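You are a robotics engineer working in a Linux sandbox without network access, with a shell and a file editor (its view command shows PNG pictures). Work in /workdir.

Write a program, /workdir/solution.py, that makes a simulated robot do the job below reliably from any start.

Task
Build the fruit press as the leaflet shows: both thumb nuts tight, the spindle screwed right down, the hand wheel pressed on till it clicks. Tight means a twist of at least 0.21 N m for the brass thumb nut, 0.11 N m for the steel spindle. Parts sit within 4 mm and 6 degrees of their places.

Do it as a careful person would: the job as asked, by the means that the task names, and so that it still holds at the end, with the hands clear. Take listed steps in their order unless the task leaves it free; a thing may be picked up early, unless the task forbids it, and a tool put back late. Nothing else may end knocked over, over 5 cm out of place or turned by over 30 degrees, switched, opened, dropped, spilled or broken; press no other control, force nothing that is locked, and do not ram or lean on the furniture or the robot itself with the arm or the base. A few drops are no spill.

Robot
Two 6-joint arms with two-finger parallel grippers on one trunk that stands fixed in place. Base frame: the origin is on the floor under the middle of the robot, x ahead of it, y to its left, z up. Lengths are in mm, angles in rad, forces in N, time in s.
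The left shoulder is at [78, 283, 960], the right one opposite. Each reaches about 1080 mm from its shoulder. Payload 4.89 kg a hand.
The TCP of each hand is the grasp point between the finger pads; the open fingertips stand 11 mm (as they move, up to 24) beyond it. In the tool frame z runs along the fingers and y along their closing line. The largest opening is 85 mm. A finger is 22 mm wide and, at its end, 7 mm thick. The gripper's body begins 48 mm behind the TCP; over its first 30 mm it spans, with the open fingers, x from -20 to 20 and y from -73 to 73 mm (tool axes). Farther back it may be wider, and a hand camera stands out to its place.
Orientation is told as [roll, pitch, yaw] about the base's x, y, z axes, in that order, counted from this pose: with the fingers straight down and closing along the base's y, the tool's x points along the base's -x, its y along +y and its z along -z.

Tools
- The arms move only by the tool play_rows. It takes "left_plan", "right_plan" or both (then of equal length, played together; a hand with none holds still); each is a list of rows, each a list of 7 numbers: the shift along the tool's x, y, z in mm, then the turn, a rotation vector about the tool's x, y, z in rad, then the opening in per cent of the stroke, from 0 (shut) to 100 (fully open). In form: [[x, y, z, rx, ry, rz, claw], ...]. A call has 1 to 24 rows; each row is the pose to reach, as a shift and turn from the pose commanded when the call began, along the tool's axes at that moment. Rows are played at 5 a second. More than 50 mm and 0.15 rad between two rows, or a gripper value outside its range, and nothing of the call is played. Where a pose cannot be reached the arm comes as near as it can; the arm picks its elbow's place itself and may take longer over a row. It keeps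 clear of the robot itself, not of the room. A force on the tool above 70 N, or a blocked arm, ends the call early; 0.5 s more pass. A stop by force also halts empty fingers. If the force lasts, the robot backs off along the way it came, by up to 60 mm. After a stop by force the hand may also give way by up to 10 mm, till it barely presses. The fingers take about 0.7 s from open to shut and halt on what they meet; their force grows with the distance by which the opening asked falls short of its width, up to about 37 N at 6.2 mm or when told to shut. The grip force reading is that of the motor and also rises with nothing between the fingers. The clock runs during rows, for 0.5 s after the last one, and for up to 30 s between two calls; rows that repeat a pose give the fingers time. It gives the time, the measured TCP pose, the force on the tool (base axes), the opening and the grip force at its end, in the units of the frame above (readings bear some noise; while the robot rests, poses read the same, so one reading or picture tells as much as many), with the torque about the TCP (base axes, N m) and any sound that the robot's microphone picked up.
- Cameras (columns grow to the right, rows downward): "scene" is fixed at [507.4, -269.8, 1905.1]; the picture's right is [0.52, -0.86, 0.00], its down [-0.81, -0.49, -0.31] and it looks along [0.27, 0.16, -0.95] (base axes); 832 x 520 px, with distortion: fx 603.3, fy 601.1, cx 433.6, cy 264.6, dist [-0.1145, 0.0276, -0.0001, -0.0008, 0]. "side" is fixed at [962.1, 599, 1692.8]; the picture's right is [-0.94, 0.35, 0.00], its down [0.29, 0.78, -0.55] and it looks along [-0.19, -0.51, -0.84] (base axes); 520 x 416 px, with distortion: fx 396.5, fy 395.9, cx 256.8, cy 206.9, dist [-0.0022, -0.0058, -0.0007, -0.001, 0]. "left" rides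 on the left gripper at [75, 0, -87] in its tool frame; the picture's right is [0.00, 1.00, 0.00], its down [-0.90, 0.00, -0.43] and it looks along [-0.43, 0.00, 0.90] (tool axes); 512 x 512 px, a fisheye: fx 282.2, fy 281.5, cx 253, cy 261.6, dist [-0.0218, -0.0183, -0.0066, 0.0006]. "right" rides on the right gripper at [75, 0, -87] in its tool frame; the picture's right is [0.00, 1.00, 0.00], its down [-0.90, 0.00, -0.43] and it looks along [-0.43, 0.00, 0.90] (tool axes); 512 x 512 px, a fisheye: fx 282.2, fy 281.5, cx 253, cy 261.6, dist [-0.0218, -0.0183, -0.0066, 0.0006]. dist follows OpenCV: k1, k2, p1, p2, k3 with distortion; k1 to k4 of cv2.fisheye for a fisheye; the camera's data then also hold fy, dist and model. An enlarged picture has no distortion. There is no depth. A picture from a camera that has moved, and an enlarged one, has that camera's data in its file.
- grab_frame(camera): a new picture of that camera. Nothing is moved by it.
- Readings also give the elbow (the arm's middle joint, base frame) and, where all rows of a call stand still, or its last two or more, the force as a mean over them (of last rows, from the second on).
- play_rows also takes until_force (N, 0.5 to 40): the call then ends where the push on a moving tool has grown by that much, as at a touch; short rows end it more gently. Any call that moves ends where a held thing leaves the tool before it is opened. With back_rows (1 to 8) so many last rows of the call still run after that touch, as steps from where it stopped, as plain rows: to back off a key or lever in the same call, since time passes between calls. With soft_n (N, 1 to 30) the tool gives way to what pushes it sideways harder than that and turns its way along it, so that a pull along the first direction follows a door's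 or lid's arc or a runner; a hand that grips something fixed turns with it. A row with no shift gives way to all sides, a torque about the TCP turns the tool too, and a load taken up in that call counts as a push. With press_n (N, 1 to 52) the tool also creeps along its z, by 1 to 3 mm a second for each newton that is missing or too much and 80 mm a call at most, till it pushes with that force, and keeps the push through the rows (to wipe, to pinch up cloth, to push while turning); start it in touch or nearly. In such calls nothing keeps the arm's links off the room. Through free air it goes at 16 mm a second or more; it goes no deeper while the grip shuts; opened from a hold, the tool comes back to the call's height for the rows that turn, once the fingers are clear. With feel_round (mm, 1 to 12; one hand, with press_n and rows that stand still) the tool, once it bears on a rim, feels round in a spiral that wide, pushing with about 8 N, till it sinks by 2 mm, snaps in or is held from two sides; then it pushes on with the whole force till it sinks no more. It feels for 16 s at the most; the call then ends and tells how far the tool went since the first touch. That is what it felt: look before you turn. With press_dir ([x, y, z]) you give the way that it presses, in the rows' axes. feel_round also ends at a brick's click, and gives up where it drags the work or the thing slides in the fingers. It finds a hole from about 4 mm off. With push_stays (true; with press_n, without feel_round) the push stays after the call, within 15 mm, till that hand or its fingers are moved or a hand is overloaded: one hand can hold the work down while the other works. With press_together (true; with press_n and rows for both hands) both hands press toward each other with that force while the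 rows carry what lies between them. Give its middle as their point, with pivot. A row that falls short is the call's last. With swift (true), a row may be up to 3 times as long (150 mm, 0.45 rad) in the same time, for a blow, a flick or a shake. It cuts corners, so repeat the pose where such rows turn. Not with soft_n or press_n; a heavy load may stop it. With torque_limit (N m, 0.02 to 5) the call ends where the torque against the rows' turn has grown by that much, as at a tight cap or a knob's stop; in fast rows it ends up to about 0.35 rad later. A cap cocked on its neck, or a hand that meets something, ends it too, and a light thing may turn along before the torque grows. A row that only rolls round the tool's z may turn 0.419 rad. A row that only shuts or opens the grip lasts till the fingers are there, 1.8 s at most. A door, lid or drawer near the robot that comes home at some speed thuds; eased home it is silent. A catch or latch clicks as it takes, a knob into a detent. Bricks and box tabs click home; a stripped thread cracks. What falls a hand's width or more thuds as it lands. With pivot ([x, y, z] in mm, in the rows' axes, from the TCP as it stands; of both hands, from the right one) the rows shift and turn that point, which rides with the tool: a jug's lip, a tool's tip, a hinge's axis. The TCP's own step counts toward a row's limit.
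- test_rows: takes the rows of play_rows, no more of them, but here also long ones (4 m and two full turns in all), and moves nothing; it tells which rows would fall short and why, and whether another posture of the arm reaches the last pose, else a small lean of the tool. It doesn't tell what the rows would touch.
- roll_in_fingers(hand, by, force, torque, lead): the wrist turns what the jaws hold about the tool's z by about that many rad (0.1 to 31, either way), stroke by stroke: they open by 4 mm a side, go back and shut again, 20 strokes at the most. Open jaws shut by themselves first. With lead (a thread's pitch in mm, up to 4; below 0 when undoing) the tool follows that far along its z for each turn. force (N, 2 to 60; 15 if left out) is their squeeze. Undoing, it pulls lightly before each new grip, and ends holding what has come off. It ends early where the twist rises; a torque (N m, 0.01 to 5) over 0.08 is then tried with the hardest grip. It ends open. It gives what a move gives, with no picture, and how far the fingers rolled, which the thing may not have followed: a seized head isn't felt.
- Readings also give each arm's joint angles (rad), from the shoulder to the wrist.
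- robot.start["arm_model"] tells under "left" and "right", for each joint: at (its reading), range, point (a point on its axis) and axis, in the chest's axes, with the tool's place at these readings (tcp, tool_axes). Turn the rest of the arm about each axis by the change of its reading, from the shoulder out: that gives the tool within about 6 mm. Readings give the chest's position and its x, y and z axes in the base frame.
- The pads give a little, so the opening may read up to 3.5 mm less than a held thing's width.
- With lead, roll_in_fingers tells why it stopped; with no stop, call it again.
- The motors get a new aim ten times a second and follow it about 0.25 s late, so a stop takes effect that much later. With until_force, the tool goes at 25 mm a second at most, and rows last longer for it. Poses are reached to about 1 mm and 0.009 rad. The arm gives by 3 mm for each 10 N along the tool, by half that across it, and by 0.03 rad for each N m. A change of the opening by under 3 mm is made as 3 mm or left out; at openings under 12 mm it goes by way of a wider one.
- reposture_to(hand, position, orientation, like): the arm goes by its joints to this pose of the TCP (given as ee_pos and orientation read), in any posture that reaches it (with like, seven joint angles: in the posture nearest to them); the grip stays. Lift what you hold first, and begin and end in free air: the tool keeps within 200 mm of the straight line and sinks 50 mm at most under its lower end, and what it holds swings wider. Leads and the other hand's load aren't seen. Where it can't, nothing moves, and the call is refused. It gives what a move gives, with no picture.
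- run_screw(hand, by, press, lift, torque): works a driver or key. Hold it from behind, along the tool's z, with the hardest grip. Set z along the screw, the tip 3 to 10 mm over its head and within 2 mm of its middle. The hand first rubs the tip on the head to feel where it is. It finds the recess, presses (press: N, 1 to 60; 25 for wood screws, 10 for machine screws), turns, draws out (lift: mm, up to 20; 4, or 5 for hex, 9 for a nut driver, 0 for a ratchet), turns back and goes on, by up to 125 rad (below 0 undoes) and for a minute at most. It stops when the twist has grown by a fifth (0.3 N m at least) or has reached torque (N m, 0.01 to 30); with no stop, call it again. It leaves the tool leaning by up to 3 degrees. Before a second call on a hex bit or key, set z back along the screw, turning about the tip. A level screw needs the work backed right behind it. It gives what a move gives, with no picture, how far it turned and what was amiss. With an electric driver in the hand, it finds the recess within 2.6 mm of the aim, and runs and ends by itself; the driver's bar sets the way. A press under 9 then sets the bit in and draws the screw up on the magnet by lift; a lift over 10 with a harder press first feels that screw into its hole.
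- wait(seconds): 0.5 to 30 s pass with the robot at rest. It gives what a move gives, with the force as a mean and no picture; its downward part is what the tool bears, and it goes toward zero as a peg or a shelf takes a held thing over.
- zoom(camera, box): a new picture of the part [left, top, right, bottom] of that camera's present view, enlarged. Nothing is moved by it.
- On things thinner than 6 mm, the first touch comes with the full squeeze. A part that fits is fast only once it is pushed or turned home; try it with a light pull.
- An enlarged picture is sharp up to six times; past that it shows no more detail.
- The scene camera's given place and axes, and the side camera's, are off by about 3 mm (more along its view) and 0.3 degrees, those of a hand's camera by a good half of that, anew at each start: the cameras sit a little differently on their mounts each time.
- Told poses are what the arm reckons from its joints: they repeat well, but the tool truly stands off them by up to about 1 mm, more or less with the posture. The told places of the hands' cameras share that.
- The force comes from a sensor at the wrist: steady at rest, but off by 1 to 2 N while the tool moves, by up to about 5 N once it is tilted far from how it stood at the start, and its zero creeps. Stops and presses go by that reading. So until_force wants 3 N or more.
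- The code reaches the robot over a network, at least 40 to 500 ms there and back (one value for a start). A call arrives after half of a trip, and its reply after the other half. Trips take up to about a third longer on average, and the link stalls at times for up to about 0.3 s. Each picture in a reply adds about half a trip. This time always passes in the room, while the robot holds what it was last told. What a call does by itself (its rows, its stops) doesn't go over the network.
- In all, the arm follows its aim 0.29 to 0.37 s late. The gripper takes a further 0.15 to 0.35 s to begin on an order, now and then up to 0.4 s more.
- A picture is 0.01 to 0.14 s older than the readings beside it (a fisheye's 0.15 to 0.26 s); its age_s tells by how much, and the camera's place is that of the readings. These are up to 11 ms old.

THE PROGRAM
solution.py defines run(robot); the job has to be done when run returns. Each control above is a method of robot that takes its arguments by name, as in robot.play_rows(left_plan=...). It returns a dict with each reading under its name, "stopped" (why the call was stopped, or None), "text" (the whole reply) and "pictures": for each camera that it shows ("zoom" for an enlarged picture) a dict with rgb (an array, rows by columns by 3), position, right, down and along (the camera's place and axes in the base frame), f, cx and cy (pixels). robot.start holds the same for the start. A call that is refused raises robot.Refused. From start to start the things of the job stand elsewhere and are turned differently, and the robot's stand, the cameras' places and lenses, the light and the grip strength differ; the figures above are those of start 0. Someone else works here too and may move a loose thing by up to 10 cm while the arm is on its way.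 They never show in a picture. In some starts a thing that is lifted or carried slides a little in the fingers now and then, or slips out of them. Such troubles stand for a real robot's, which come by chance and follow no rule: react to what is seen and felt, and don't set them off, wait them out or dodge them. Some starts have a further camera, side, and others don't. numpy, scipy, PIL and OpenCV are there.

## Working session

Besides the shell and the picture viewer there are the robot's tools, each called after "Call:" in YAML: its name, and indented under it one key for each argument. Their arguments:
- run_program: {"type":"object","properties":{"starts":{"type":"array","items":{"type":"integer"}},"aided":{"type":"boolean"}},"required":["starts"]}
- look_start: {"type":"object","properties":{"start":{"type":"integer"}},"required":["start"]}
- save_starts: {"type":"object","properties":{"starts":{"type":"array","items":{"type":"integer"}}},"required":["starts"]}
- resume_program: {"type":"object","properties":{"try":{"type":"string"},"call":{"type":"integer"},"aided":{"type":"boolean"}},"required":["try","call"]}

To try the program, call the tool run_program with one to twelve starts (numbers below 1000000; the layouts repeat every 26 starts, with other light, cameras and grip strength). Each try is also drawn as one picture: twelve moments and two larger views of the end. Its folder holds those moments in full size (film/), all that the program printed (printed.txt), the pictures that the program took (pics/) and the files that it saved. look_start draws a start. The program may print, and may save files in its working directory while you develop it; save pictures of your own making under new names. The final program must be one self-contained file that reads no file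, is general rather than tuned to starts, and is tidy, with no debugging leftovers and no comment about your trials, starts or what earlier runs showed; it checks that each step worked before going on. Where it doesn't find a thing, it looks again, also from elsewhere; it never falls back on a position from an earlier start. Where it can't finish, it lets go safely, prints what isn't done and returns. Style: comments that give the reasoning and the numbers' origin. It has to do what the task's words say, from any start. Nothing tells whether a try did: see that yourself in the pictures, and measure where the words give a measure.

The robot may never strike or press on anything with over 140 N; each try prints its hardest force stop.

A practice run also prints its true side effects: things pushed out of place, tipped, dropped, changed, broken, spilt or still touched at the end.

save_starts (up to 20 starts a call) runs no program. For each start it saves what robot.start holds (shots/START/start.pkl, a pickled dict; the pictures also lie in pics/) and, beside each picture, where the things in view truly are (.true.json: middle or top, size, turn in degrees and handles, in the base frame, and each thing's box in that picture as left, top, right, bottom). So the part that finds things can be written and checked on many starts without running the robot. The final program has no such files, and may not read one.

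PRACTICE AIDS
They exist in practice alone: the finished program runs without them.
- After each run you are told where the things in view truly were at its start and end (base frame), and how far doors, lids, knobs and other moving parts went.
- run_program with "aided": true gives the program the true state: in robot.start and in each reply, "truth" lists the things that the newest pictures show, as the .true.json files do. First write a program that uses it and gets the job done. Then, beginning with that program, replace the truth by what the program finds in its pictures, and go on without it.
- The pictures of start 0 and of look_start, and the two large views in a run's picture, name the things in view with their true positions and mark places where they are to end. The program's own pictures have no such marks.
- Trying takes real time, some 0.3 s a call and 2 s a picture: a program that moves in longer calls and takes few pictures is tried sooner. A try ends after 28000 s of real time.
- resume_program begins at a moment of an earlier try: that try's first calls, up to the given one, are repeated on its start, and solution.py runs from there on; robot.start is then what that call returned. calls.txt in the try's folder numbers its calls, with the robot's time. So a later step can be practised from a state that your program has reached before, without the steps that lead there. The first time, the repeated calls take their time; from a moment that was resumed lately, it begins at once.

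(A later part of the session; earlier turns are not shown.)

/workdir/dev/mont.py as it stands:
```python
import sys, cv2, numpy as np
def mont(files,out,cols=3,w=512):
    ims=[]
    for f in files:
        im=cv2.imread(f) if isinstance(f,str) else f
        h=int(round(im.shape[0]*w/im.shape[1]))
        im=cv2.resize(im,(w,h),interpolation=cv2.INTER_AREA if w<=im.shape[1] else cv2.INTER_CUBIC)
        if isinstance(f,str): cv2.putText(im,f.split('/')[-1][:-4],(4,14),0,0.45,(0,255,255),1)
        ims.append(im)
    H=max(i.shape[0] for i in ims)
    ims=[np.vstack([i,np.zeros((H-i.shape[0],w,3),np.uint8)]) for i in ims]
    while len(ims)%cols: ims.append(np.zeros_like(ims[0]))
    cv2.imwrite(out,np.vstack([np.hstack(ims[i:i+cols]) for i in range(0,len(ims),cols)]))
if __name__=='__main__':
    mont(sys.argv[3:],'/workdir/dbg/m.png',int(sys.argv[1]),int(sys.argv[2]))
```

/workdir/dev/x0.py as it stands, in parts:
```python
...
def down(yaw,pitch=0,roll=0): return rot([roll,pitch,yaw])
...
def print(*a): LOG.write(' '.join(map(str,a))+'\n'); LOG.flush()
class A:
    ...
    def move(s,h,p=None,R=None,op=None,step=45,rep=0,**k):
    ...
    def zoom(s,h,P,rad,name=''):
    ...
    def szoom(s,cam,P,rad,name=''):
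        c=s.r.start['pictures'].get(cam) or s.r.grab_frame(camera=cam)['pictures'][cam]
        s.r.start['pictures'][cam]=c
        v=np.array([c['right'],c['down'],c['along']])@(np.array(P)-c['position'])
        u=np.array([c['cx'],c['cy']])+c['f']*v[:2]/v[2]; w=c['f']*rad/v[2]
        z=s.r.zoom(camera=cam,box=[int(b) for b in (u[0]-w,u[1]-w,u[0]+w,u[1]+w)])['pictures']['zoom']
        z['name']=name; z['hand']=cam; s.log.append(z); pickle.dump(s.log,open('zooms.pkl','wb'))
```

Call:
run_program:
  starts: [0]
  aided: true

```text
start 0: the program ran to its end; ended at 131 s after 62 calls; force stops 0; side effects: none; picture: runs/006_start0/film.png
truly, at the start (base frame, mm): green press pan middle [779.0, -44.0, 839.0], turned -86.0 degrees; slotted basket ring middle [850.0, -259.0, 748.0], turned -68.0 degrees; oak stave middle [735.0, 236.0, 795.0], turned 4.0 degrees; oak stave middle [738.0, 194.0, 795.0], turned 4.0 degrees; oak stave middle [741.0, 152.0, 795.0], turned 4.0 degrees; oak stave middle [744.0, 110.0, 795.0], turned 4.0 degrees; oak stave middle [845.0, 238.0, 795.0], turned 0.0 degrees; oak stave middle [845.0, 196.0, 795.0], turned 0.0 degrees; oak stave middle [845.0, 154.0, 795.0], turned 0.0 degrees; oak stave middle [845.0, 112.0, 795.0], turned 0.0 degrees; steel top hoop middle [877.0, -456.0, 747.0], turned -59.0 degrees; press plate middle [703.0, -236.0, 792.0], turned -84.0 degrees; green cross bar middle [845.0, 354.0, 750.0], turned 39.0 degrees; brass thumb nut middle [647.0, -330.0, 747.0], turned -144.0 degrees; brass thumb nut middle [609.0, -187.0, 747.0], turned -73.0 degrees; steel spindle middle [723.0, -355.0, 779.0], turned -86.0 degrees
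truly, at the end (base frame, mm): green press pan middle [779.0, -44.0, 839.0], turned -86.0 degrees; slotted basket ring middle [850.0, -259.0, 748.0], turned -68.0 degrees; oak stave middle [735.0, 236.0, 795.0], turned 4.0 degrees; oak stave middle [738.0, 194.0, 795.0], turned 4.0 degrees; oak stave middle [741.0, 152.0, 795.0], turned 4.0 degrees; oak stave middle [744.0, 110.0, 795.0], turned 4.0 degrees; oak stave middle [845.0, 238.0, 795.0], turned 0.0 degrees; oak stave middle [845.0, 196.0, 795.0], turned 0.0 degrees; oak stave middle [845.0, 154.0, 795.0], turned 0.0 degrees; oak stave middle [845.0, 112.0, 795.0], turned 0.0 degrees; steel top hoop middle [877.0, -456.0, 747.0], turned -59.0 degrees; press plate middle [703.0, -236.0, 792.0], turned -84.0 degrees; green cross bar middle [845.0, 354.0, 750.0], turned 39.0 degrees; brass thumb nut middle [648.0, -331.0, 747.0], turned -143.0 degrees; brass thumb nut middle [609.0, -187.0, 747.0], turned -73.0 degrees; steel spindle middle [723.0, -355.0, 779.0], turned -86.0 degrees
```

```bash
cd /workdir; cp runs/006_start0/zooms.pkl dbg/under.pkl; grep -v "gap 85\|gap 42\|gap 51" runs/006_start0/log.txt | cut -c1-150 | awk 'NR%8==1||NR%8==3||NR%8==5' ; grep wheel runs/006_start0/log.txt; python3 - <<'E'
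import pickle,sys; sys.path.insert(0,'dev')
from mont import mont
import cv2
Z=pickle.load(open('dbg/under.pkl','rb'))
ims=[]
for i,z in enumerate(Z):
    im=z['rgb'][:,:,::-1].copy()
    if im.shape[1]>600: im=im[:512,160:672].copy()
    cv2.putText(im,f"{i} {z['name']} {z['f']:.0f}",(4,20),0,0.7,(0,255,255),2); ims.append(im)
mont(ims[0::2]+ims[1::2],'dbg/m.png',4,400)
E
```

```text
mv r [ 877. -405.  767.] err [0.3 0.1 1. ] [0. 0. 0.] F [0.5, 0.4, 0.2] [0.05, 0.06, 0.0] gap 19.2 36.8 8.7 []
mv r [ 877. -405.  900.] err [0.  0.3 0.5] [ 0.002  0.002 -0.   ] F [0.2, 0.0, -1.6] [0.08, 0.04, -0.01] gap 19.2 36.4 14.8 []
mv r [ 600. -220. 1380.] err [0.  0.5 0.2] [-0.001  0.001  0.001] F [1.4, 0.8, -1.7] [0.16, -0.26, -0.23] gap 19.2 37.0 22.1 []
mv r [ 647. -330.  768.] err [0.  0.1 0.3] [-0.     0.    -0.002] F [0.2, -0.1, 0.3] [0.03, 0.03, 0.01] gap 28.9 36.6 41.5 []
mv r [ 647. -330.  900.] err [-0.3  0.2  0.4] [-0.     0.    -0.002] F [-0.1, 0.1, -0.5] [-0.02, -0.02, 0.0] gap 28.9 36.7 47.6 []
mv r [ 600. -220. 1380.] err [-0.8  0.5  0.7] [ 0.001 -0.003 -0.002] F [2.0, 1.0, -1.1] [0.13, -0.35, -0.25] gap 28.9 36.6 54.5 []
mv r [ 647.  -330.   768.5] err [ 0.6 -0.3  0.7] [-0.     0.002  0.001] F [0.4, -0.4, 0.4] [0.06, 0.06, 0.02] gap 50.8 0.0 65.3 []
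mv r [ 723. -355.  900.] err [-0.2  0.2  0.8] [0.002 0.005 0.002] F [0.4, -0.4, 0.1] [0.03, 0.04, 0.0] gap 50.8 0.1 68.2 []
mv r [ 723. -355.  805.] err [ 0.3 -0.1  0.6] [0.002 0.002 0.002] F [0.2, 0.1, 0.7] [0.03, 0.03, 0.02] gap 25.9 36.7 73.0 []
mv r [ 600. -220. 1380.] err [-0.1  1.   0.1] [-0.006 -0.001 -0.002] F [1.5, 0.7, -1.7] [0.09, -0.28, -0.22] gap 25.9 36.9 85.8 []
mv r [ 723. -355.  900.] err [-0.3 -0.1  0.4] [-0.002 -0.002  0.001] F [0.2, -0.1, -0.5] [0.02, 0.01, 0.03] gap 25.9 36.7 92.1 []
wheel [ 741.625 -478.413  748.   ]
mv r [ 620. -260. 1150.] err [0.1 0.4 0.5] [-0.001  0.002 -0.001] F [2.4, -0.2, -0.5] [0.02, 0.21, 0.03] gap 0.0 29.8 113.4 []
mv r [ 620. -260. 1150.] err [-0.1  0.2  0.7] [ 0.    -0.003  0.004] F [2.7, -0.1, -0.4] [0.01, 0.24, 0.02] gap 0.0 29.7 121.6 []
mv r [ 741.6 -478.4  772.5] err [-0.   0.   1.8] [-0.     0.     0.004] F [-1.6, 0.4, 5.7] [0.01, 0.02, 0.01] gap 0.0 26.9 126.5 []
wheel [ 741.625 -478.413  748.   ]
```

View /workdir/dbg/m.png

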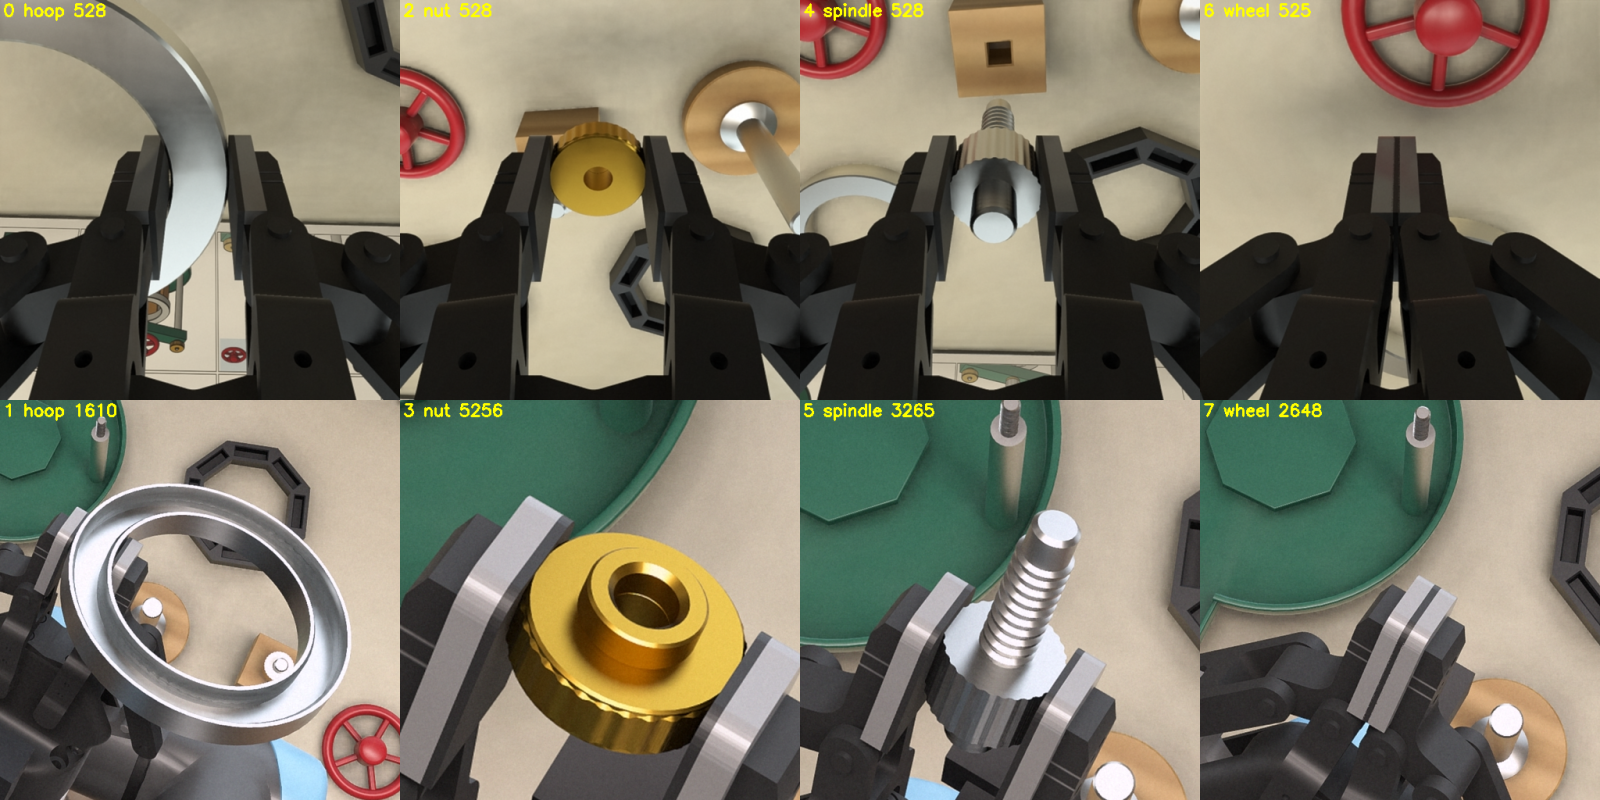

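```bash
cd /workdir
cat > dev/fit0.py <<'E'
import numpy as np, cv2, pickle
from scipy.spatial.transform import Rotation as Rot
from scipy.optimize import least_squares
np.set_printoptions(suppress=True,precision=2,linewidth=200)
CAMP=np.array([75.,0,-87]); _a=np.arctan2(.4305,.9026); CAMR=np.array([[0,1,0],[-np.cos(_a),0,-np.sin(_a)],[-np.sin(_a),0,np.cos(_a)]])
def rv(w): return Rot.from_rotvec(w).as_matrix()
def told(z): return np.array(z['position']),np.array([z['right'],z['down'],z['along']])
def tool_of(z):
    c,A=told(z); R=A.T@CAMR; return c-R@CAMP,R
def cam_of(tool,e):
    p,R=tool; return p+R@(CAMP+e[:3]),(R@rv(e[3:6]/1000)@CAMR.T).T
def proj(z,cam,P):
    q=(P-cam[0])@cam[1].T; return q[:,:2]/q[:,2:]*z['f']+[z['cx'],z['cy']]
def img(z):
    if 'img' not in z: z['img']=cv2.GaussianBlur(np.sqrt(z['rgb'].astype(np.float32))*16,(0,0),0.7)
    return z['img']
def match(z,cam,P,T,r):
    u=proj(z,cam,P); t=proj(z,cam,P+T*0.1)-u; t/=np.linalg.norm(t,axis=1)[:,None]; n=t[:,::-1]*[1,-1]
    s=np.arange(-r-1,r+1.01,0.5); acc=0
    for k in (-2,0,2):
        g=(u+k*t)[:,None]+s[None,:,None]*n[:,None]; acc=acc+cv2.remap(img(z),g[...,0].astype('f'),g[...,1].astype('f'),cv2.INTER_LINEAR,borderMode=cv2.BORDER_REPLICATE)/3
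    d=np.linalg.norm(acc[:,2:]-acc[:,:-2],axis=2); s=s[1:-1]
    i=np.argmax((d*np.exp(-.5*(s/r)**2))[:,1:-1],1)+1; j=np.arange(len(i)); a,b,c=d[j,i-1],d[j,i],d[j,i+1]
    off=s[i]+0.25*np.clip((a-c)/np.minimum(a-2*b+c,-1e-6),-2,2)
    H,W=z['rgb'].shape[:2]
    w=np.clip(b/10,0,1)*(b>=a)*(b>=c)*(u[:,0]>3)&1 if 0 else np.clip(b/10,0,1)*(b>=a)*(b>=c)*((u>3).all(1)&(u<[W-3,H-3]).all(1))
    return u+off[:,None]*n,n,w
def seg(a,b,n=12):
    a,b=np.array(a,float),np.array(b,float); s=np.linspace(.1,.9,n)[:,None]; return a+(b-a)*s,np.tile((b-a)/np.linalg.norm(b-a),(n,1))
def circ(r,z,c=(0,0),n=48,a0=0,a1=2*np.pi):
    a=np.linspace(a0,a1,n,endpoint=False); return np.c_[c[0]+r*np.cos(a),c[1]+r*np.sin(a),np.full(n,z)],np.c_[-np.sin(a),np.cos(a),0*a]
def cat(L): return np.vstack([l[0] for l in L]),np.vstack([l[1] for l in L])
def rz(a): return rv([0,0,a])
def turn(e,R,p=(0,0,0)): return e[0]@R.T+p,e[1]@R.T
def draw(z,cam,P,col=(0,255,255),im=None,k=1):
    if im is None: im=cv2.resize(z['rgb'][:,:,::-1],None,fx=k,fy=k,interpolation=cv2.INTER_CUBIC)
    for u in proj(z,cam,P):
        if np.abs(u).max()<5000: cv2.circle(im,tuple(np.int32(((u+.5)*k-.5)*16)),12,col,-1,cv2.LINE_AA,4)
    return im
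def solve(Z,model,camf,x,radii=(20,10,5,3,2),prior=None):
    for r in radii:
        M=[match(z,camf(i,z,x),*model(i,z,x),r) for i,z in enumerate(Z)]
        def res(x): return np.concatenate([((proj(z,camf(i,z,x),model(i,z,x)[0])-M[i][0])*M[i][1]).sum(1)*M[i][2] for i,z in enumerate(Z)]+([prior(x)] if prior else []))
        o=least_squares(res,x,loss='cauchy',f_scale=max(r/4,.5),diff_step=None,max_nfev=8); x=o.x
    return x,o.fun
E
cat > /tmp/c.py <<'E'
import sys; sys.path.insert(0,'/workdir/dev')
from fit0 import *
Z=[z for z in pickle.load(open('/workdir/dbg/ringviews.pkl','rb')) if z['name']=='ring']
for z in Z:
    p,R=tool_of(z); print('cam-cmd',p-z['cmd'][0],Rot.from_matrix(R@z['cmd'][1].T).as_rotvec()*1000,' tcp-cmd',z['tcp'][0]-z['cmd'][0],Rot.from_matrix(z['tcp'][1]@z['cmd'][1].T).as_rotvec()*1000)
t=np.tan(np.pi/8)
def ring(z,x):
    c=told(z)[0]; L=[]
    for k in range(8):
        R=rz(np.radians(x[2])+k*np.pi/4); n=R[:,0]; o=np.array([x[0],x[1],x[3]])
        for a,s in ((x[4],1),(x[5],-1)):
            h=0 if s*n@(c-[850,-259,0]-n*(59 if s>0 else 42))>0 else 16
            L.append(turn(seg([a,-a*t,h],[a,a*t,h],10),R,o))
    return cat(L)
for name,tool in (('told',tool_of),('cmd',lambda z:z['cmd'])):
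    x=np.array([850,-259,-68,740,59,42,0,0,0,0,0,0.])
    x,f=solve(Z,lambda i,z,x:ring(z,x),lambda i,z,x:cam_of(tool(z),x[6:]),x)
    print(name,x,np.sqrt(np.mean(f**2)))
    for z in Z:
        y,f=solve([z],lambda i,z,y:ring(z,np.r_[y,x[4:]]),lambda i,z,y:cam_of(tool(z),x[6:]),x[:4].copy(),(5,2))
        print(y-x[:4],'%.2f'%np.sqrt(np.mean(f**2)),end=' | ')
    print()
E
python3 /tmp/c.py
```

```text
cam-cmd [ 0.36 -0.52 -0.2 ] [ 0.5  -0.22  0.16]  tcp-cmd [ 0.24 -0.07 -0.12] [2. 0. 0.]
cam-cmd [ 0.18 -0.41 -0.3 ] [ 0.19 -0.31  0.14]  tcp-cmd [0.05 0.17 0.18] [2. 0. 0.]
cam-cmd [-0.04 -0.32  0.07] [ 0.21 -0.09  0.21]  tcp-cmd [-0.05  0.24  0.47] [ 2. -2.  0.]
cam-cmd [ 0.11 -0.94 -0.02] [ 2.32 -1.28 -0.08]  tcp-cmd [ 0.04 -0.28 -0.1 ] [ 3.82 -1.   -1.18]
cam-cmd [ 0.14 -0.8   0.13] [-1.51  1.59 -0.78]  tcp-cmd [-0.02 -0.02  0.23] [-1.91  2.   -0.59]
cam-cmd [-0.52 -0.46 -0.01] [ 1.23 -3.84  1.89]  tcp-cmd [-0.9   0.44  0.23] [ 0.76 -3.52  3.  ]
cam-cmd [ 0.22 -0.72  0.12] [-1.43  1.65  0.28]  tcp-cmd [ 0.13 -0.19  0.23] [0. 2. 1.]
cam-cmd [ 0.11 -0.67  0.57] [-1.34  1.31 -0.11]  tcp-cmd [-0.15 -0.36  0.47] [ 0.  2. -1.]
cam-cmd [ 0.29 -0.48  0.08] [-0.99  0.02 -1.66]  tcp-cmd [-0.09  0.25  0.23] [-0.  0. -2.]
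cam-cmd [-0.04 -0.33  0.07] [-5.01  2.49  2.09]  tcp-cmd [-0.26  0.1   0.17] [-4.98  2.05  1.  ]
cam-cmd [ 0.18 -0.37  0.23] [-0.7   2.69  0.64]  tcp-cmd [-0.18  0.37  0.63] [0.04 2.83 0.  ]
cam-cmd [-0.18 -0.34 -0.11] [0.45 4.09 6.11]  tcp-cmd [-0.54  0.32 -0.07] [-0.02  4.    6.  ]
cam-cmd [ 0.56 -0.16  0.19] [-0.13 -0.8  -1.04]  tcp-cmd [0.22 0.25 0.37] [ 0. -2. -1.]
cam-cmd [ 0.47 -0.61  0.52] [ 2.42  1.06 -4.59]  tcp-cmd [ 0.32 -0.09  0.68] [ 2.62  1.06 -5.  ]
told [ 850.27 -259.63  -68.34  740.16   59.05   41.09   -0.86    1.48    0.9    -0.39    1.13    1.54] 0.33182007815689457
[0.   0.19 0.02 0.13] 0.57 | [ 0.08 -0.01  0.02 -0.15] 0.28 | [-0.17 -0.01  0.03 -0.1 ] 0.09 | [-0.03 -0.08  0.    0.1 ] 0.14 | [ 0.08 -0.08  0.02 -0.14] 0.09 | [ 0.06 -0.12 -0.   -0.16] 0.38 | [-0.07  0.   -0.01 -0.02] 0.23 | [-0.05  0.08  0.    0.1 ] 0.11 | [ 0.14 -0.    0.01  0.04] 0.09 | [0.11 0.08 0.03 0.02] 0.13 | [-0.03 -0.08  0.03 -0.13] 0.40 | [ 0.01 -0.    0.03  0.29] 0.19 | [0.08 0.05 0.02 0.09] 0.10 | [ 0.05  0.07  0.   -0.18] 0.12 | 
cmd [ 850.06 -259.05  -67.93  741.08   58.59   40.79   -1.79    0.79    1.41   -0.79    2.54   -5.61] 0.5040371075673459
[-0.13  0.07  0.    0.14] 0.41 | [ 0.1  -0.19  0.01 -0.06] 0.34 | [-0.23  0.    0.02  0.1 ] 0.12 | [-0.02  0.12 -0.02  0.21] 0.15 | [-0.26  0.7   0.04  0.08] 0.14 | [ 0.27 -0.35 -0.15 -0.48] 0.42 | [ 0.03  0.23 -0.   -0.1 ] 0.16 | [-0.    0.04  0.01 -0.05] 0.14 | [ 0.04 -0.08  0.09 -0.08] 0.11 | [ 0.35  0.56 -0.14  0.75] 0.19 | [ 0.37 -0.11 -0.05 -0.33] 0.40 | [ 0.9  -0.22 -0.38  0.35] 0.22 | [-0.12 -0.05  0.08  0.19] 0.12 | [-0.11  0.05  0.29 -0.49] 0.17 | 
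```

```bash
cd /workdir; cat > /tmp/c.py <<'E'
import sys; sys.path.insert(0,'/workdir/dev')
from fit0 import *
from mont import mont
Z=pickle.load(open('/workdir/dbg/geom.pkl','rb'))
e=np.array([-0.86,1.48,0.9,-0.39,1.13,1.54])
cam=lambda z:cam_of(tool_of(z),e if z['hand']=='right' else 0*e)
def side(z,c,zr,hw,k):
    # picture warped on the upright plane through c that faces the camera
    C=cam(z); d=np.r_[np.array(c)-C[0][:2],0]; d/=np.linalg.norm(d); l=np.array([-d[1],d[0],0])
    a=np.arange(-hw,hw,1/k); b=np.arange(zr[1],zr[0],-1/k); A,B=np.meshgrid(a,b)
    P=np.r_[c,0]+A[...,None]*l+B[...,None]*[0,0,1]
    u=proj(z,C,P.reshape(-1,3)).reshape(*A.shape,2).astype('f')
    im=cv2.remap(z['rgb'][:,:,::-1],u[...,0],u[...,1],cv2.INTER_CUBIC)
    st=5 if k>5 else 10
    for v in range(int(np.ceil(zr[0]/st)*st),zr[1],st):
        y=int((zr[1]-v)*k); cv2.line(im,(0,y),(im.shape[1],y),(255,255,0),1); cv2.putText(im,str(v),(0,y),0,.4,(0,0,255),1)
    for v in range(-(hw//st)*st,hw,st):
        x=int((v+hw)*k); cv2.line(im,(x,0),(x,8),(0,0,255),1); cv2.putText(im,str(v),(x-6,20),0,.35,(0,0,255),1)
    return im
def fit(ids,m,x,radii=(12,6,3,2),nm=''):
    V=[Z[i] for i in ids]
    x,f=solve(V,lambda i,z,x:m(z,x),lambda i,z,x:cam(z),np.array(x,float),radii)
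    print(nm,x,'rms %.2f'%np.sqrt(np.mean(f**2))); return x
def near(z,c,r,h,w=1.3,s=1):
    d=cam(z)[0][:2]-c; a=np.arctan2(d[1],d[0])+(0 if s>0 else np.pi); return circ(r,h,c,30,a-w,a+w)
t=np.tan(np.pi/8)
def octa(x,y,yaw,a,h): return cat([turn(seg([a,-a*t,h],[a,a*t,h],10),rz(np.radians(yaw)+k*np.pi/4),[x,y,0]) for k in range(8)])
fit([0,1,6,7],lambda z,x:octa(*x),[779,-44,-86,40.5,774],nm='boss top x y yaw apothem z')
fit([0,6],lambda z,x:near(z,x[:2],x[2],x[3],1.7,-1),[779,-44,104,785],nm='rim far outer')
fit([4,5],lambda z,x:cat([circ(x[2],x[3],x[:2]),near(z,x[:2],x[4],x[5],2.0)]),[785,-130,2.8,939,7.5,903],(40,25,12,6,3),nm='stud tip r z, shoulder r z')
fit([9,11],lambda z,x:cat([turn(seg(a,b,8),rz(np.radians(-68.34)+k*np.pi/4),[850.27,-259.63,756.16]) for k in range(8) for a,b in (([x[0],-x[2],0],[x[0],x[2],0]),([x[1],-x[2],0],[x[1],x[2],0]),([x[0],x[2],0],[x[1],x[2],0]),([x[0],-x[2],0],[x[1],-x[2],0]))]),[44.2,55.8,16.8],(4,2),nm='slot mouth')
fit([12,13],lambda z,x:cat([near(z,x[:2],x[2],x[3],1.5,-1),near(z,x[:2],x[2],740,1.2),circ(x[4],x[5],x[:2])]),[703,-236,40,752,8,844],nm='plate r z, stem r z')
fit([14,15,16],lambda z,x:cat([circ(x[2],x[3],x[:2]),circ(x[4],x[5],x[:2])]),[723,-355,13,798,5.2,812],nm='spindle collar r z, pin top r z')
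fit([17,18],lambda z,x:cat([near(z,x[:2],x[2],x[3],1.4,-1),circ(x[4],x[3],x[:2])]),[647,-330,14,754,4],(20,12,6,3),nm='nut r z hole')
fit([21,22],lambda z,x:cat([near(z,x[:2],x[2],x[3],1.4,-1),near(z,x[:2],x[4],x[3],1.0)]),[877,-456,60.5,754,41.5],nm='hoop ro z ri')
ims=[side(Z[5],(785,-130),(890,950),20,10),side(Z[14],(723,-355),(760,820),20,10),side(Z[13],(703,-236),(730,850),42,5),side(Z[18],(647,-330),(720,780),20,10)]
cv2.imwrite('/workdir/dbg/m.png',np.hstack([i[:600] for i in ims]))
def back(z,u,zz):
    c,A=cam(z); d=A.T@np.r_[(np.array(u)-[z['cx'],z['cy']])/z['f'],1]; return c+d*(zz-c[2])/d[2]
def tri(L):
    A=0;b=0
    for i,u in L:
        z=Z[i]; c,M=cam(z); d=M.T@np.r_[(np.array(u)-[z['cx'],z['cy']])/z['f'],1]; d/=np.linalg.norm(d); Q=np.eye(3)-np.outer(d,d); A=A+Q;b=b+Q@c
    return np.linalg.solve(A,b)
k=512/380
print('wheel hub top',tri([(19,(242*k,247*k)),(20,(246*k,261*k))]))
print('bar hole',tri([(23,(103*k,89*k)),(26,(91*k,118*k))]),tri([(23,(264*k,270*k)),(26,(257*k,238*k))]),'bush',tri([(23,(192*k,191*k)),(26,(191*k,193*k))]))
print('rack corners',tri([(27,(61*k,124*k)),(29,(12*k,116*k))]),tri([(27,(273*k,117*k)),(29,(301*k,101*k))]), back(Z[27],(272*k,178*k),762))
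k=512/400
print('block',tri([(14,(77*k,88*k)),(16,(8*512/380,27*512/380))]),tri([(14,(308*k,81*k)),(16,(352*512/380,4*512/380))]),tri([(15,(75*k,270*k)),(16,(30*512/380,369*512/380))]))
print('spout',tri([(0,(160*k,24*k)),(6,(155*k,103*k))]),tri([(0,(211*k,21*k)),(6,(213*k,102*k))]))
E
python3 /tmp/c.py
```

```text
boss top x y yaw apothem z [780.2  -44.04 -86.28  40.43 775.8 ] rms 0.21
rim far outer [773.08 -42.97  99.21 793.99] rms 0.31
stud tip r z, shoulder r z [ 784.25 -127.92    3.69  939.9     6.55  901.91] rms 0.45
slot mouth [44.66 55.59 16.53] rms 0.43
plate r z, stem r z [ 702.73 -236.     39.81  753.17    7.98  843.73] rms 0.26
spindle collar r z, pin top r z [ 722.86 -354.61   12.93  799.83    5.03  811.83] rms 0.44
nut r z hole [ 646.98 -330.35   14.32  753.52    4.33] rms 0.45
hoop ro z ri [ 877.52 -456.3    59.35  753.33   43.6 ] rms 0.22
wheel hub top [ 708.75 -463.02  759.39]
bar hole [777.87 301.78 757.06] [911.55 408.24 754.68] bush [844.56 354.58 757.87]
rack corners [709.63  96.27 765.98] [706.46 256.26 758.28] [754.37 259.23 762.  ]
block [ 699.81 -381.12  772.94] [ 696.47 -331.33  773.31] [ 749.51 -377.81  773.44]
spout [667.78 -66.18 774.67] [666.26 -37.19 774.92]
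```

View /workdir/dbg/m.png

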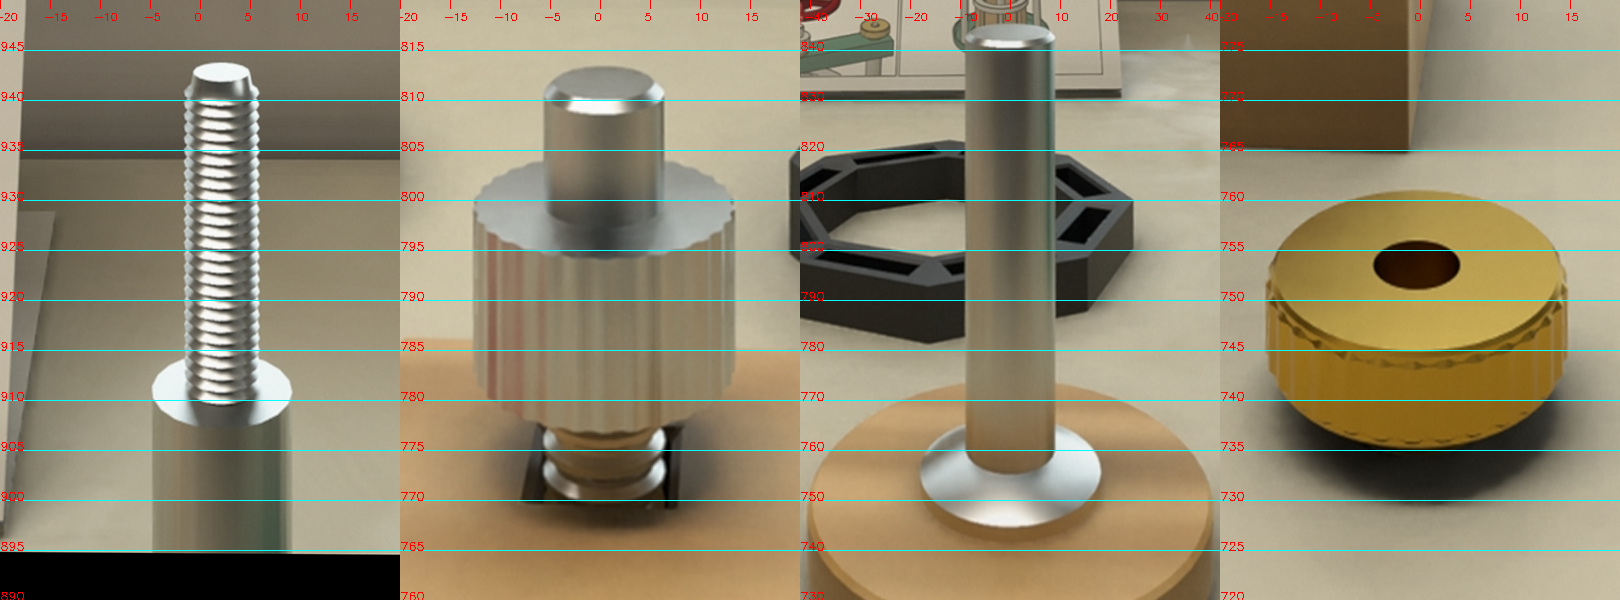

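```bash
cd /workdir; sed -i '/^fit(/d;/^ims=/d;/^cv2.imwrite/d;/^print(/d' /tmp/c.py; cp /tmp/c.py dev/geo.py; cat >> /tmp/c.py <<'E'
k=512/400
print('tip',tri([(4,(215*k,335*k)),(5,(213*k,337*k))]),'shoulder',tri([(4,(213*k,210*k)),(5,(214*k,105*k))]))
fit([4,5],lambda z,x:cat([near(z,x[:2],x[2],x[3],1.5,-1),near(z,x[:2],x[4],x[5],2.0)]),[785,-128,2.8,942.5,7,911],(12,6,3),nm='stud tip r z, shoulder r z')
fit([0,6],lambda z,x:near(z,[780.2,-44.04],x[0],x[1],1.7,-1),[104,784],(5,3,2),nm='rim far outer')
fit([0,6],lambda z,x:cat([near(z,[780.2,-44.04],x[0],x[1],1.2)]),[104,766],(5,3,2),nm='rim near bottom')
def top(z,c,h,hw,k):
    a=np.arange(-hw,hw,1/k); A,B=np.meshgrid(a,a); P=np.stack([c[0]-B,c[1]-A,0*A+h],-1)
    u=proj(z,cam(z),P.reshape(-1,3)).reshape(*A.shape,2).astype('f'); im=cv2.remap(z['rgb'][:,:,::-1],u[...,0],u[...,1],cv2.INTER_CUBIC)
    for v in range(-(hw//10)*10,hw,10):
        x=int((v+hw)*k); cv2.line(im,(x,int(hw*k)-4),(x,int(hw*k)+4),(0,255,255),1); cv2.line(im,(int(hw*k)-4,x),(int(hw*k)+4,x),(0,255,255),1)
    return im
ims=[side(Z[6],(780.2,-44),(730,850),110,5)[:,:],side(Z[8],(668,-51.5),(740,800),30,10)]
cv2.imwrite('/workdir/dbg/m.png',np.hstack([i[:600] for i in ims]))
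fit([19,20],lambda z,x:cat([near(z,x[:2],x[2],x[3],1.3,-1),near(z,x[:2],x[2],x[3],1.3)]),[708.7,-463,40.5,745],(8,5,3),nm='wheel rim')
fit([19,20],lambda z,x:cat([near(z,x[:2],x[2],x[3],1.3)]),[708.7,-463,12.5,759],(8,5,3),nm='wheel hub')
cv2.imwrite('/workdir/dbg/m2.png',np.hstack([side(Z[19],(708.7,-463),(720,780),45,8),top(Z[20],(708.7,-463),745,48,5)]))
E
python3 /tmp/c.py; python3 -c "
import cv2,numpy as np
a=cv2.imread('dbg/m.png');b=cv2.imread('dbg/m2.png')
b=np.hstack([b,np.zeros((b.shape[0],a.shape[1]-b.shape[1],3),np.uint8)]); cv2.imwrite('dbg/m.png',np.vstack([a,b]))"
```

```text
tip [ 795.98 -127.7   939.17] shoulder [ 795.77 -127.62  905.12]
stud tip r z, shoulder r z [ 784.64 -127.86    3.3   942.8     6.96  911.32] rms 0.42
rim far outer [105.93 777.48] rms 0.38
rim near bottom [103.37 766.51] rms 0.08
wheel rim [ 708.11 -463.02   42.16  745.78] rms 0.56
wheel hub [ 708.71 -463.19   12.46  760.54] rms 0.54
```

View /workdir/dbg/m.png

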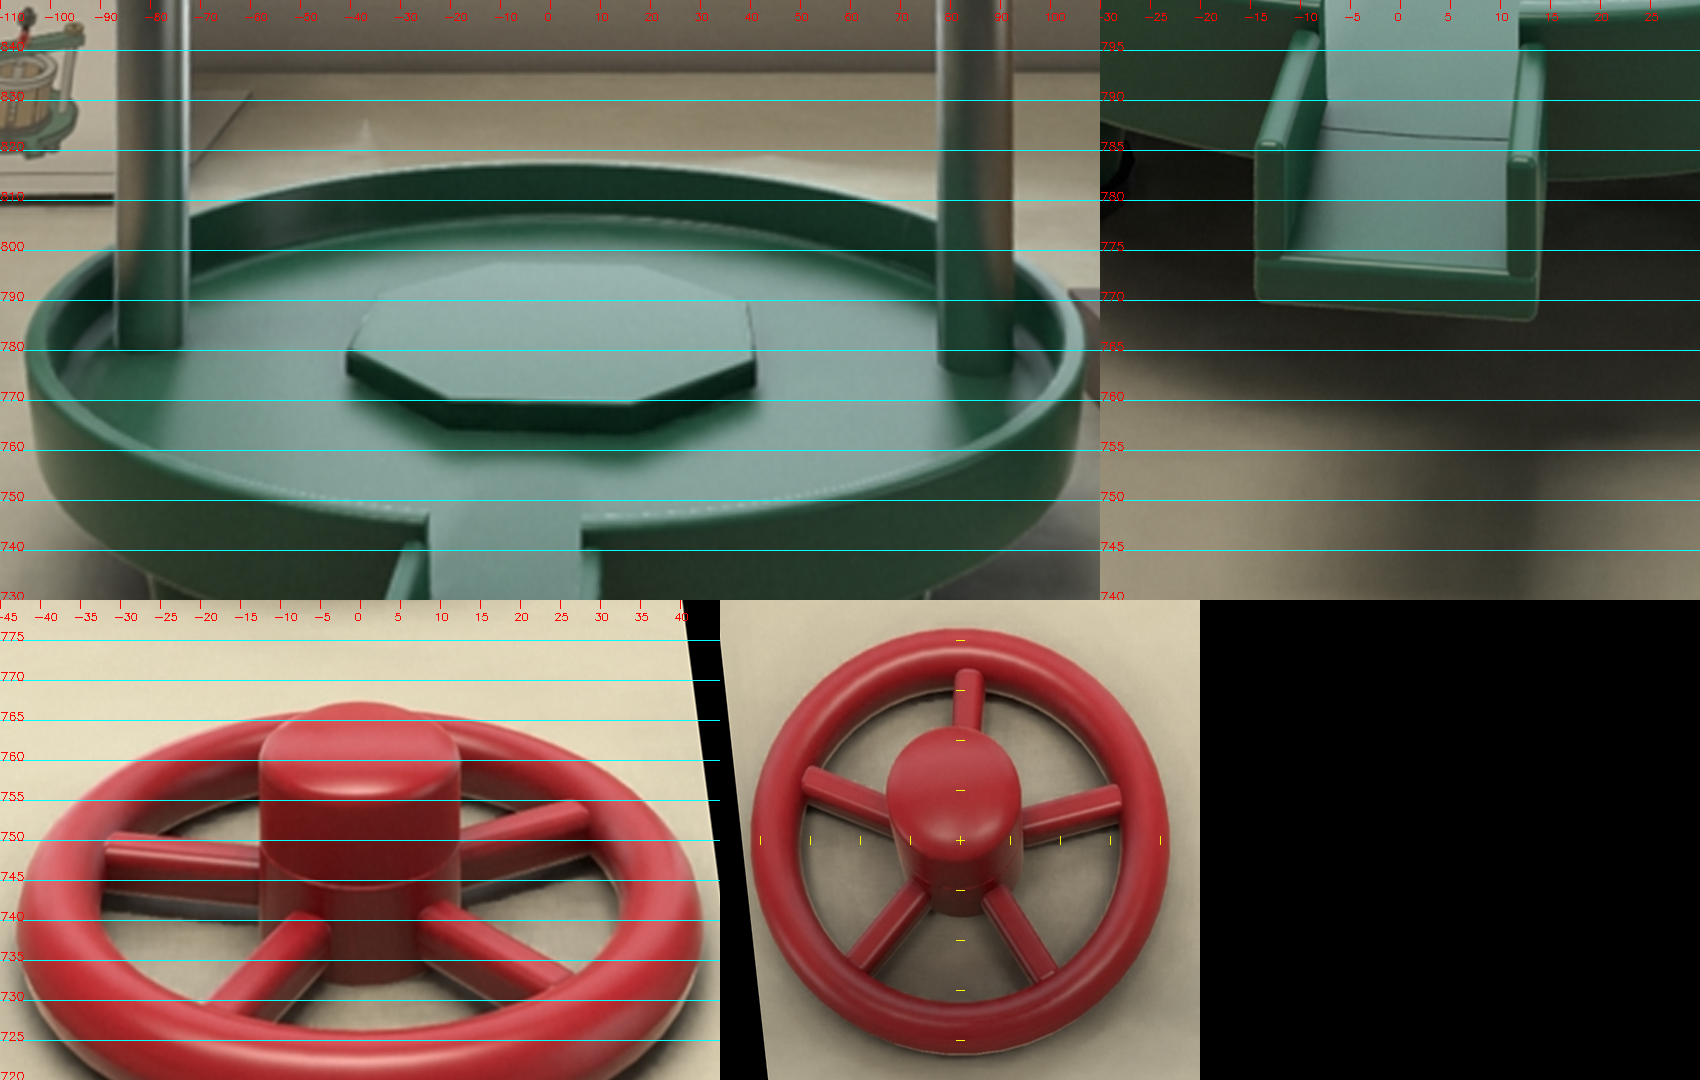

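```bash
cd /workdir; cp dev/geo.py /tmp/c.py; cat >> /tmp/c.py <<'E'
k=512/400
print('boss corner',tri([(1,(121*k,118*k)),(7,(121*k,208*k))]),tri([(1,(261*k,108*k)),(7,(262*k,208*k))]),tri([(1,(36*k,211*k)),(7,(39*k,243*k))]),tri([(1,(361*k,189*k)),(7,(362*k,240*k))]))
print('boss foot',tri([(1,(121*k,107*k)),(7,(121*k,188*k))]),tri([(1,(263*k,97*k)),(7,(262*k,184*k))]))
x=fit([0,1,6,7],lambda z,x:octa(*x),[790,-43.3,-86,40.5,777],(6,3,2),nm='boss top x y yaw apothem z')
c=x[:2]
fit([0,6],lambda z,x:near(z,c,x[0],x[1],1.7,-1),[104,784],(8,5,3,2),nm='rim far outer')
fit([0,6],lambda z,x:cat([near(z,c,x[0],x[1],1.2)]),[104,766],(8,5,3,2),nm='rim near bottom')
fit([4,5],lambda z,x:cat([near(z,x[:2],x[2],x[3],1.5,-1),near(z,x[:2],x[4],x[5],2.0)]),[796,-127.7,2.8,939,7,905],(6,3),nm='stud tip r z, shoulder r z')
cv2.imwrite('/workdir/dbg/m.png',np.hstack([side(Z[6],c,(730,830),110,5),side(Z[5],(796,-127.7),(895,945),20,10)]))
E
python3 /tmp/c.py
```

```text
boss corner [752.2  -62.08 781.08] [749.34 -29.25 782.12] [776.67 -83.81 780.76] [770.3   -4.24 782.07]
boss foot [751.24 -62.22 776.44] [748.81 -28.87 776.35]
boss top x y yaw apothem z [793.42 -43.28 -86.21  41.01 775.16] rms 0.37
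rim far outer [101.25 788.59] rms 0.42
rim near bottom [103.37 769.64] rms 0.72
stud tip r z, shoulder r z [ 795.86 -127.69    3.1   939.18    7.41  905.16] rms 0.63
```

View /workdir/dbg/m.png

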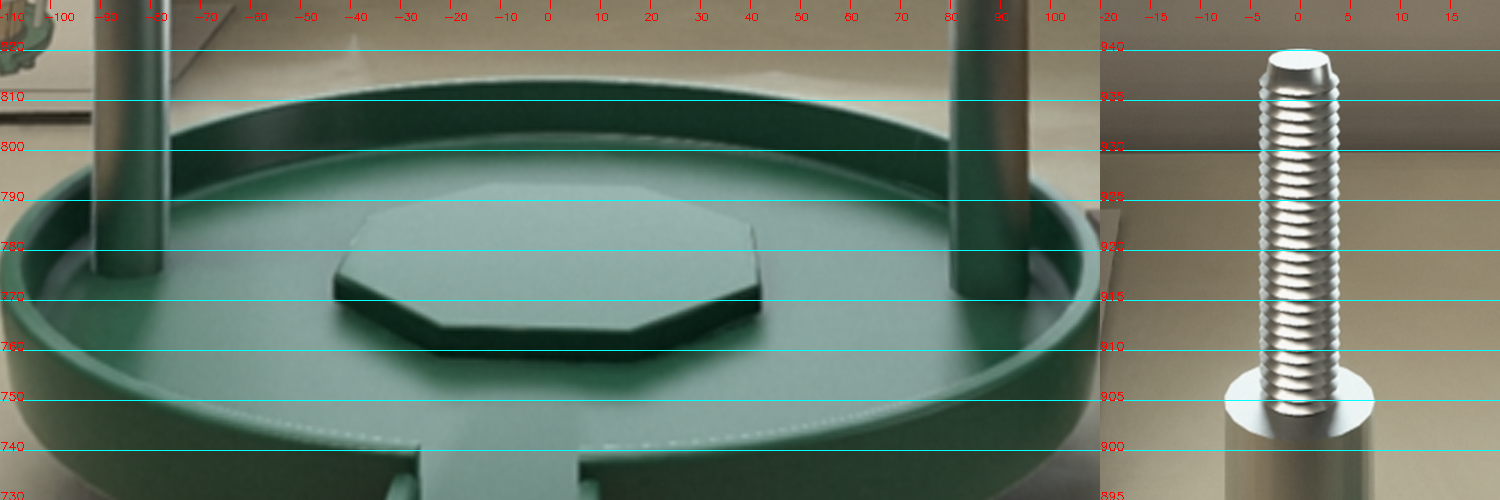

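```bash
cd /workdir; cp dev/geo.py /tmp/c.py; cat >> /tmp/c.py <<'E'
x=fit([0,1,6,7],lambda z,x:octa(*x),[790.4,-43,-86.2,40.3,781.5],(4,3,2),nm='boss top x y yaw apothem z')
c=x[:2]
fit([0,6],lambda z,x:near(z,c,x[0],x[1],1.7,-1),[104,789],(5,3,2),nm='rim far outer')
fit([0,6],lambda z,x:cat([near(z,c,x[0],x[1],1.2)]),[104,770],(5,3,2),nm='rim near bottom')
ims=[]
for i in (0,6):
    z=Z[i]; R=rz(np.radians(x[2]))
    P=np.vstack([circ(104,789,c,90)[0],circ(100.5,789,c,90)[0],circ(104,770,c,60)[0],octa(*x)[0]]+[seg([s*14,-126,779],[s*14,-100,779])[0]@R.T+[*c,0] for s in (1,-1)]+[seg([s*14,-126,789],[s*14,-100,789])[0]@R.T+[*c,0] for s in (1,-1)])
    ims.append(draw(z,cam(z),P,k=1.5))
cv2.imwrite('/workdir/dbg/m.png',np.hstack(ims))
E
python3 /tmp/c.py
cat dev/x0.py > solution.py; cat >> solution.py <<'E'
def run(robot):
    a=A(robot); h='right'
    for hh in ('left','right'):
        for s in (-1,1):
            p,R=a.cmd[hh]; a.move(hh,rep=2); a.zoom(hh,p+R@[5,s*46,-8],26,'finger')
    # gripper outline seen by the other hand
    a.move('right',[620,-120,1000],down(1.57))
    a.move('left',[620,200,1050],down(-1.57,-1.1),rep=2)
    for op in (100,35,8):
        a.move('right',op=op,rep=4); a.zoom('left',[620,-120,1065],115,'grip')
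    a.move('right',[620,-120,1000],down(0),op=35,rep=2)
    a.zoom('left',[620,-120,1065],115,'grip')
    a.zoom('left',[560,-120,1160],260,'grip')
    a.move('left',[500,450,1050],down(0))
    # wheel
    p=[708.6,-463.1,773.5]
    a.move(h,[p[0],p[1],900],down(0),op=50); a.move(h,p,rep=2,step=30); a.move(h,op=0,rep=3); a.move(h,[p[0],p[1],900],step=30,rep=4)
    a.zoom(h,a.cmd[h][0]+a.cmd[h][1]@np.array([0,0,25]),55,'wheel')
    a.move(h,[620,-260,1150],down(0,-0.8)); a.move(h,[600,-220,1380],down(0,-2.6),rep=3)
    a.szoom('scene',a.cmd[h][0]+a.cmd[h][1]@np.array([0,0,25]),45,'wheel')
    a.move(h,[620,-260,1150],down(0,-0.8)); a.move(h,[p[0],p[1],900],down(0)); a.move(h,[p[0],p[1],p[2]+.5],step=30,rep=2); a.move(h,op=50,rep=3); a.move(h,[p[0],p[1],980])
    # pan by one post, from the side
    P=np.array([795.9,-127.7,860]); R=down(0.066,-1.0); z=R[:,2]
    a.move(h,[700,-127.7,1000],R,op=50); a.move(h,P-z*70); a.move(h,P-z*8,step=20,rep=2); a.move(h,op=0,rep=3)
    for dz in (3,6,10,15,25,40):
        a.move(h,P-z*8+[0,0,dz],step=5,rep=3)
    a.szoom('side',[790,-43,830],150,'pan')
    robot.grab_frame(camera='right')
    a.move(h,P-z*8,step=5,rep=3); a.move(h,op=50,rep=3); a.move(h,P-z*80)
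E
```

```text
boss top x y yaw apothem z [790.03 -43.06 -85.82  39.95 781.85] rms 0.46
rim far outer [104.2  788.54] rms 0.24
rim near bottom [102.3  770.94] rms 0.56
```

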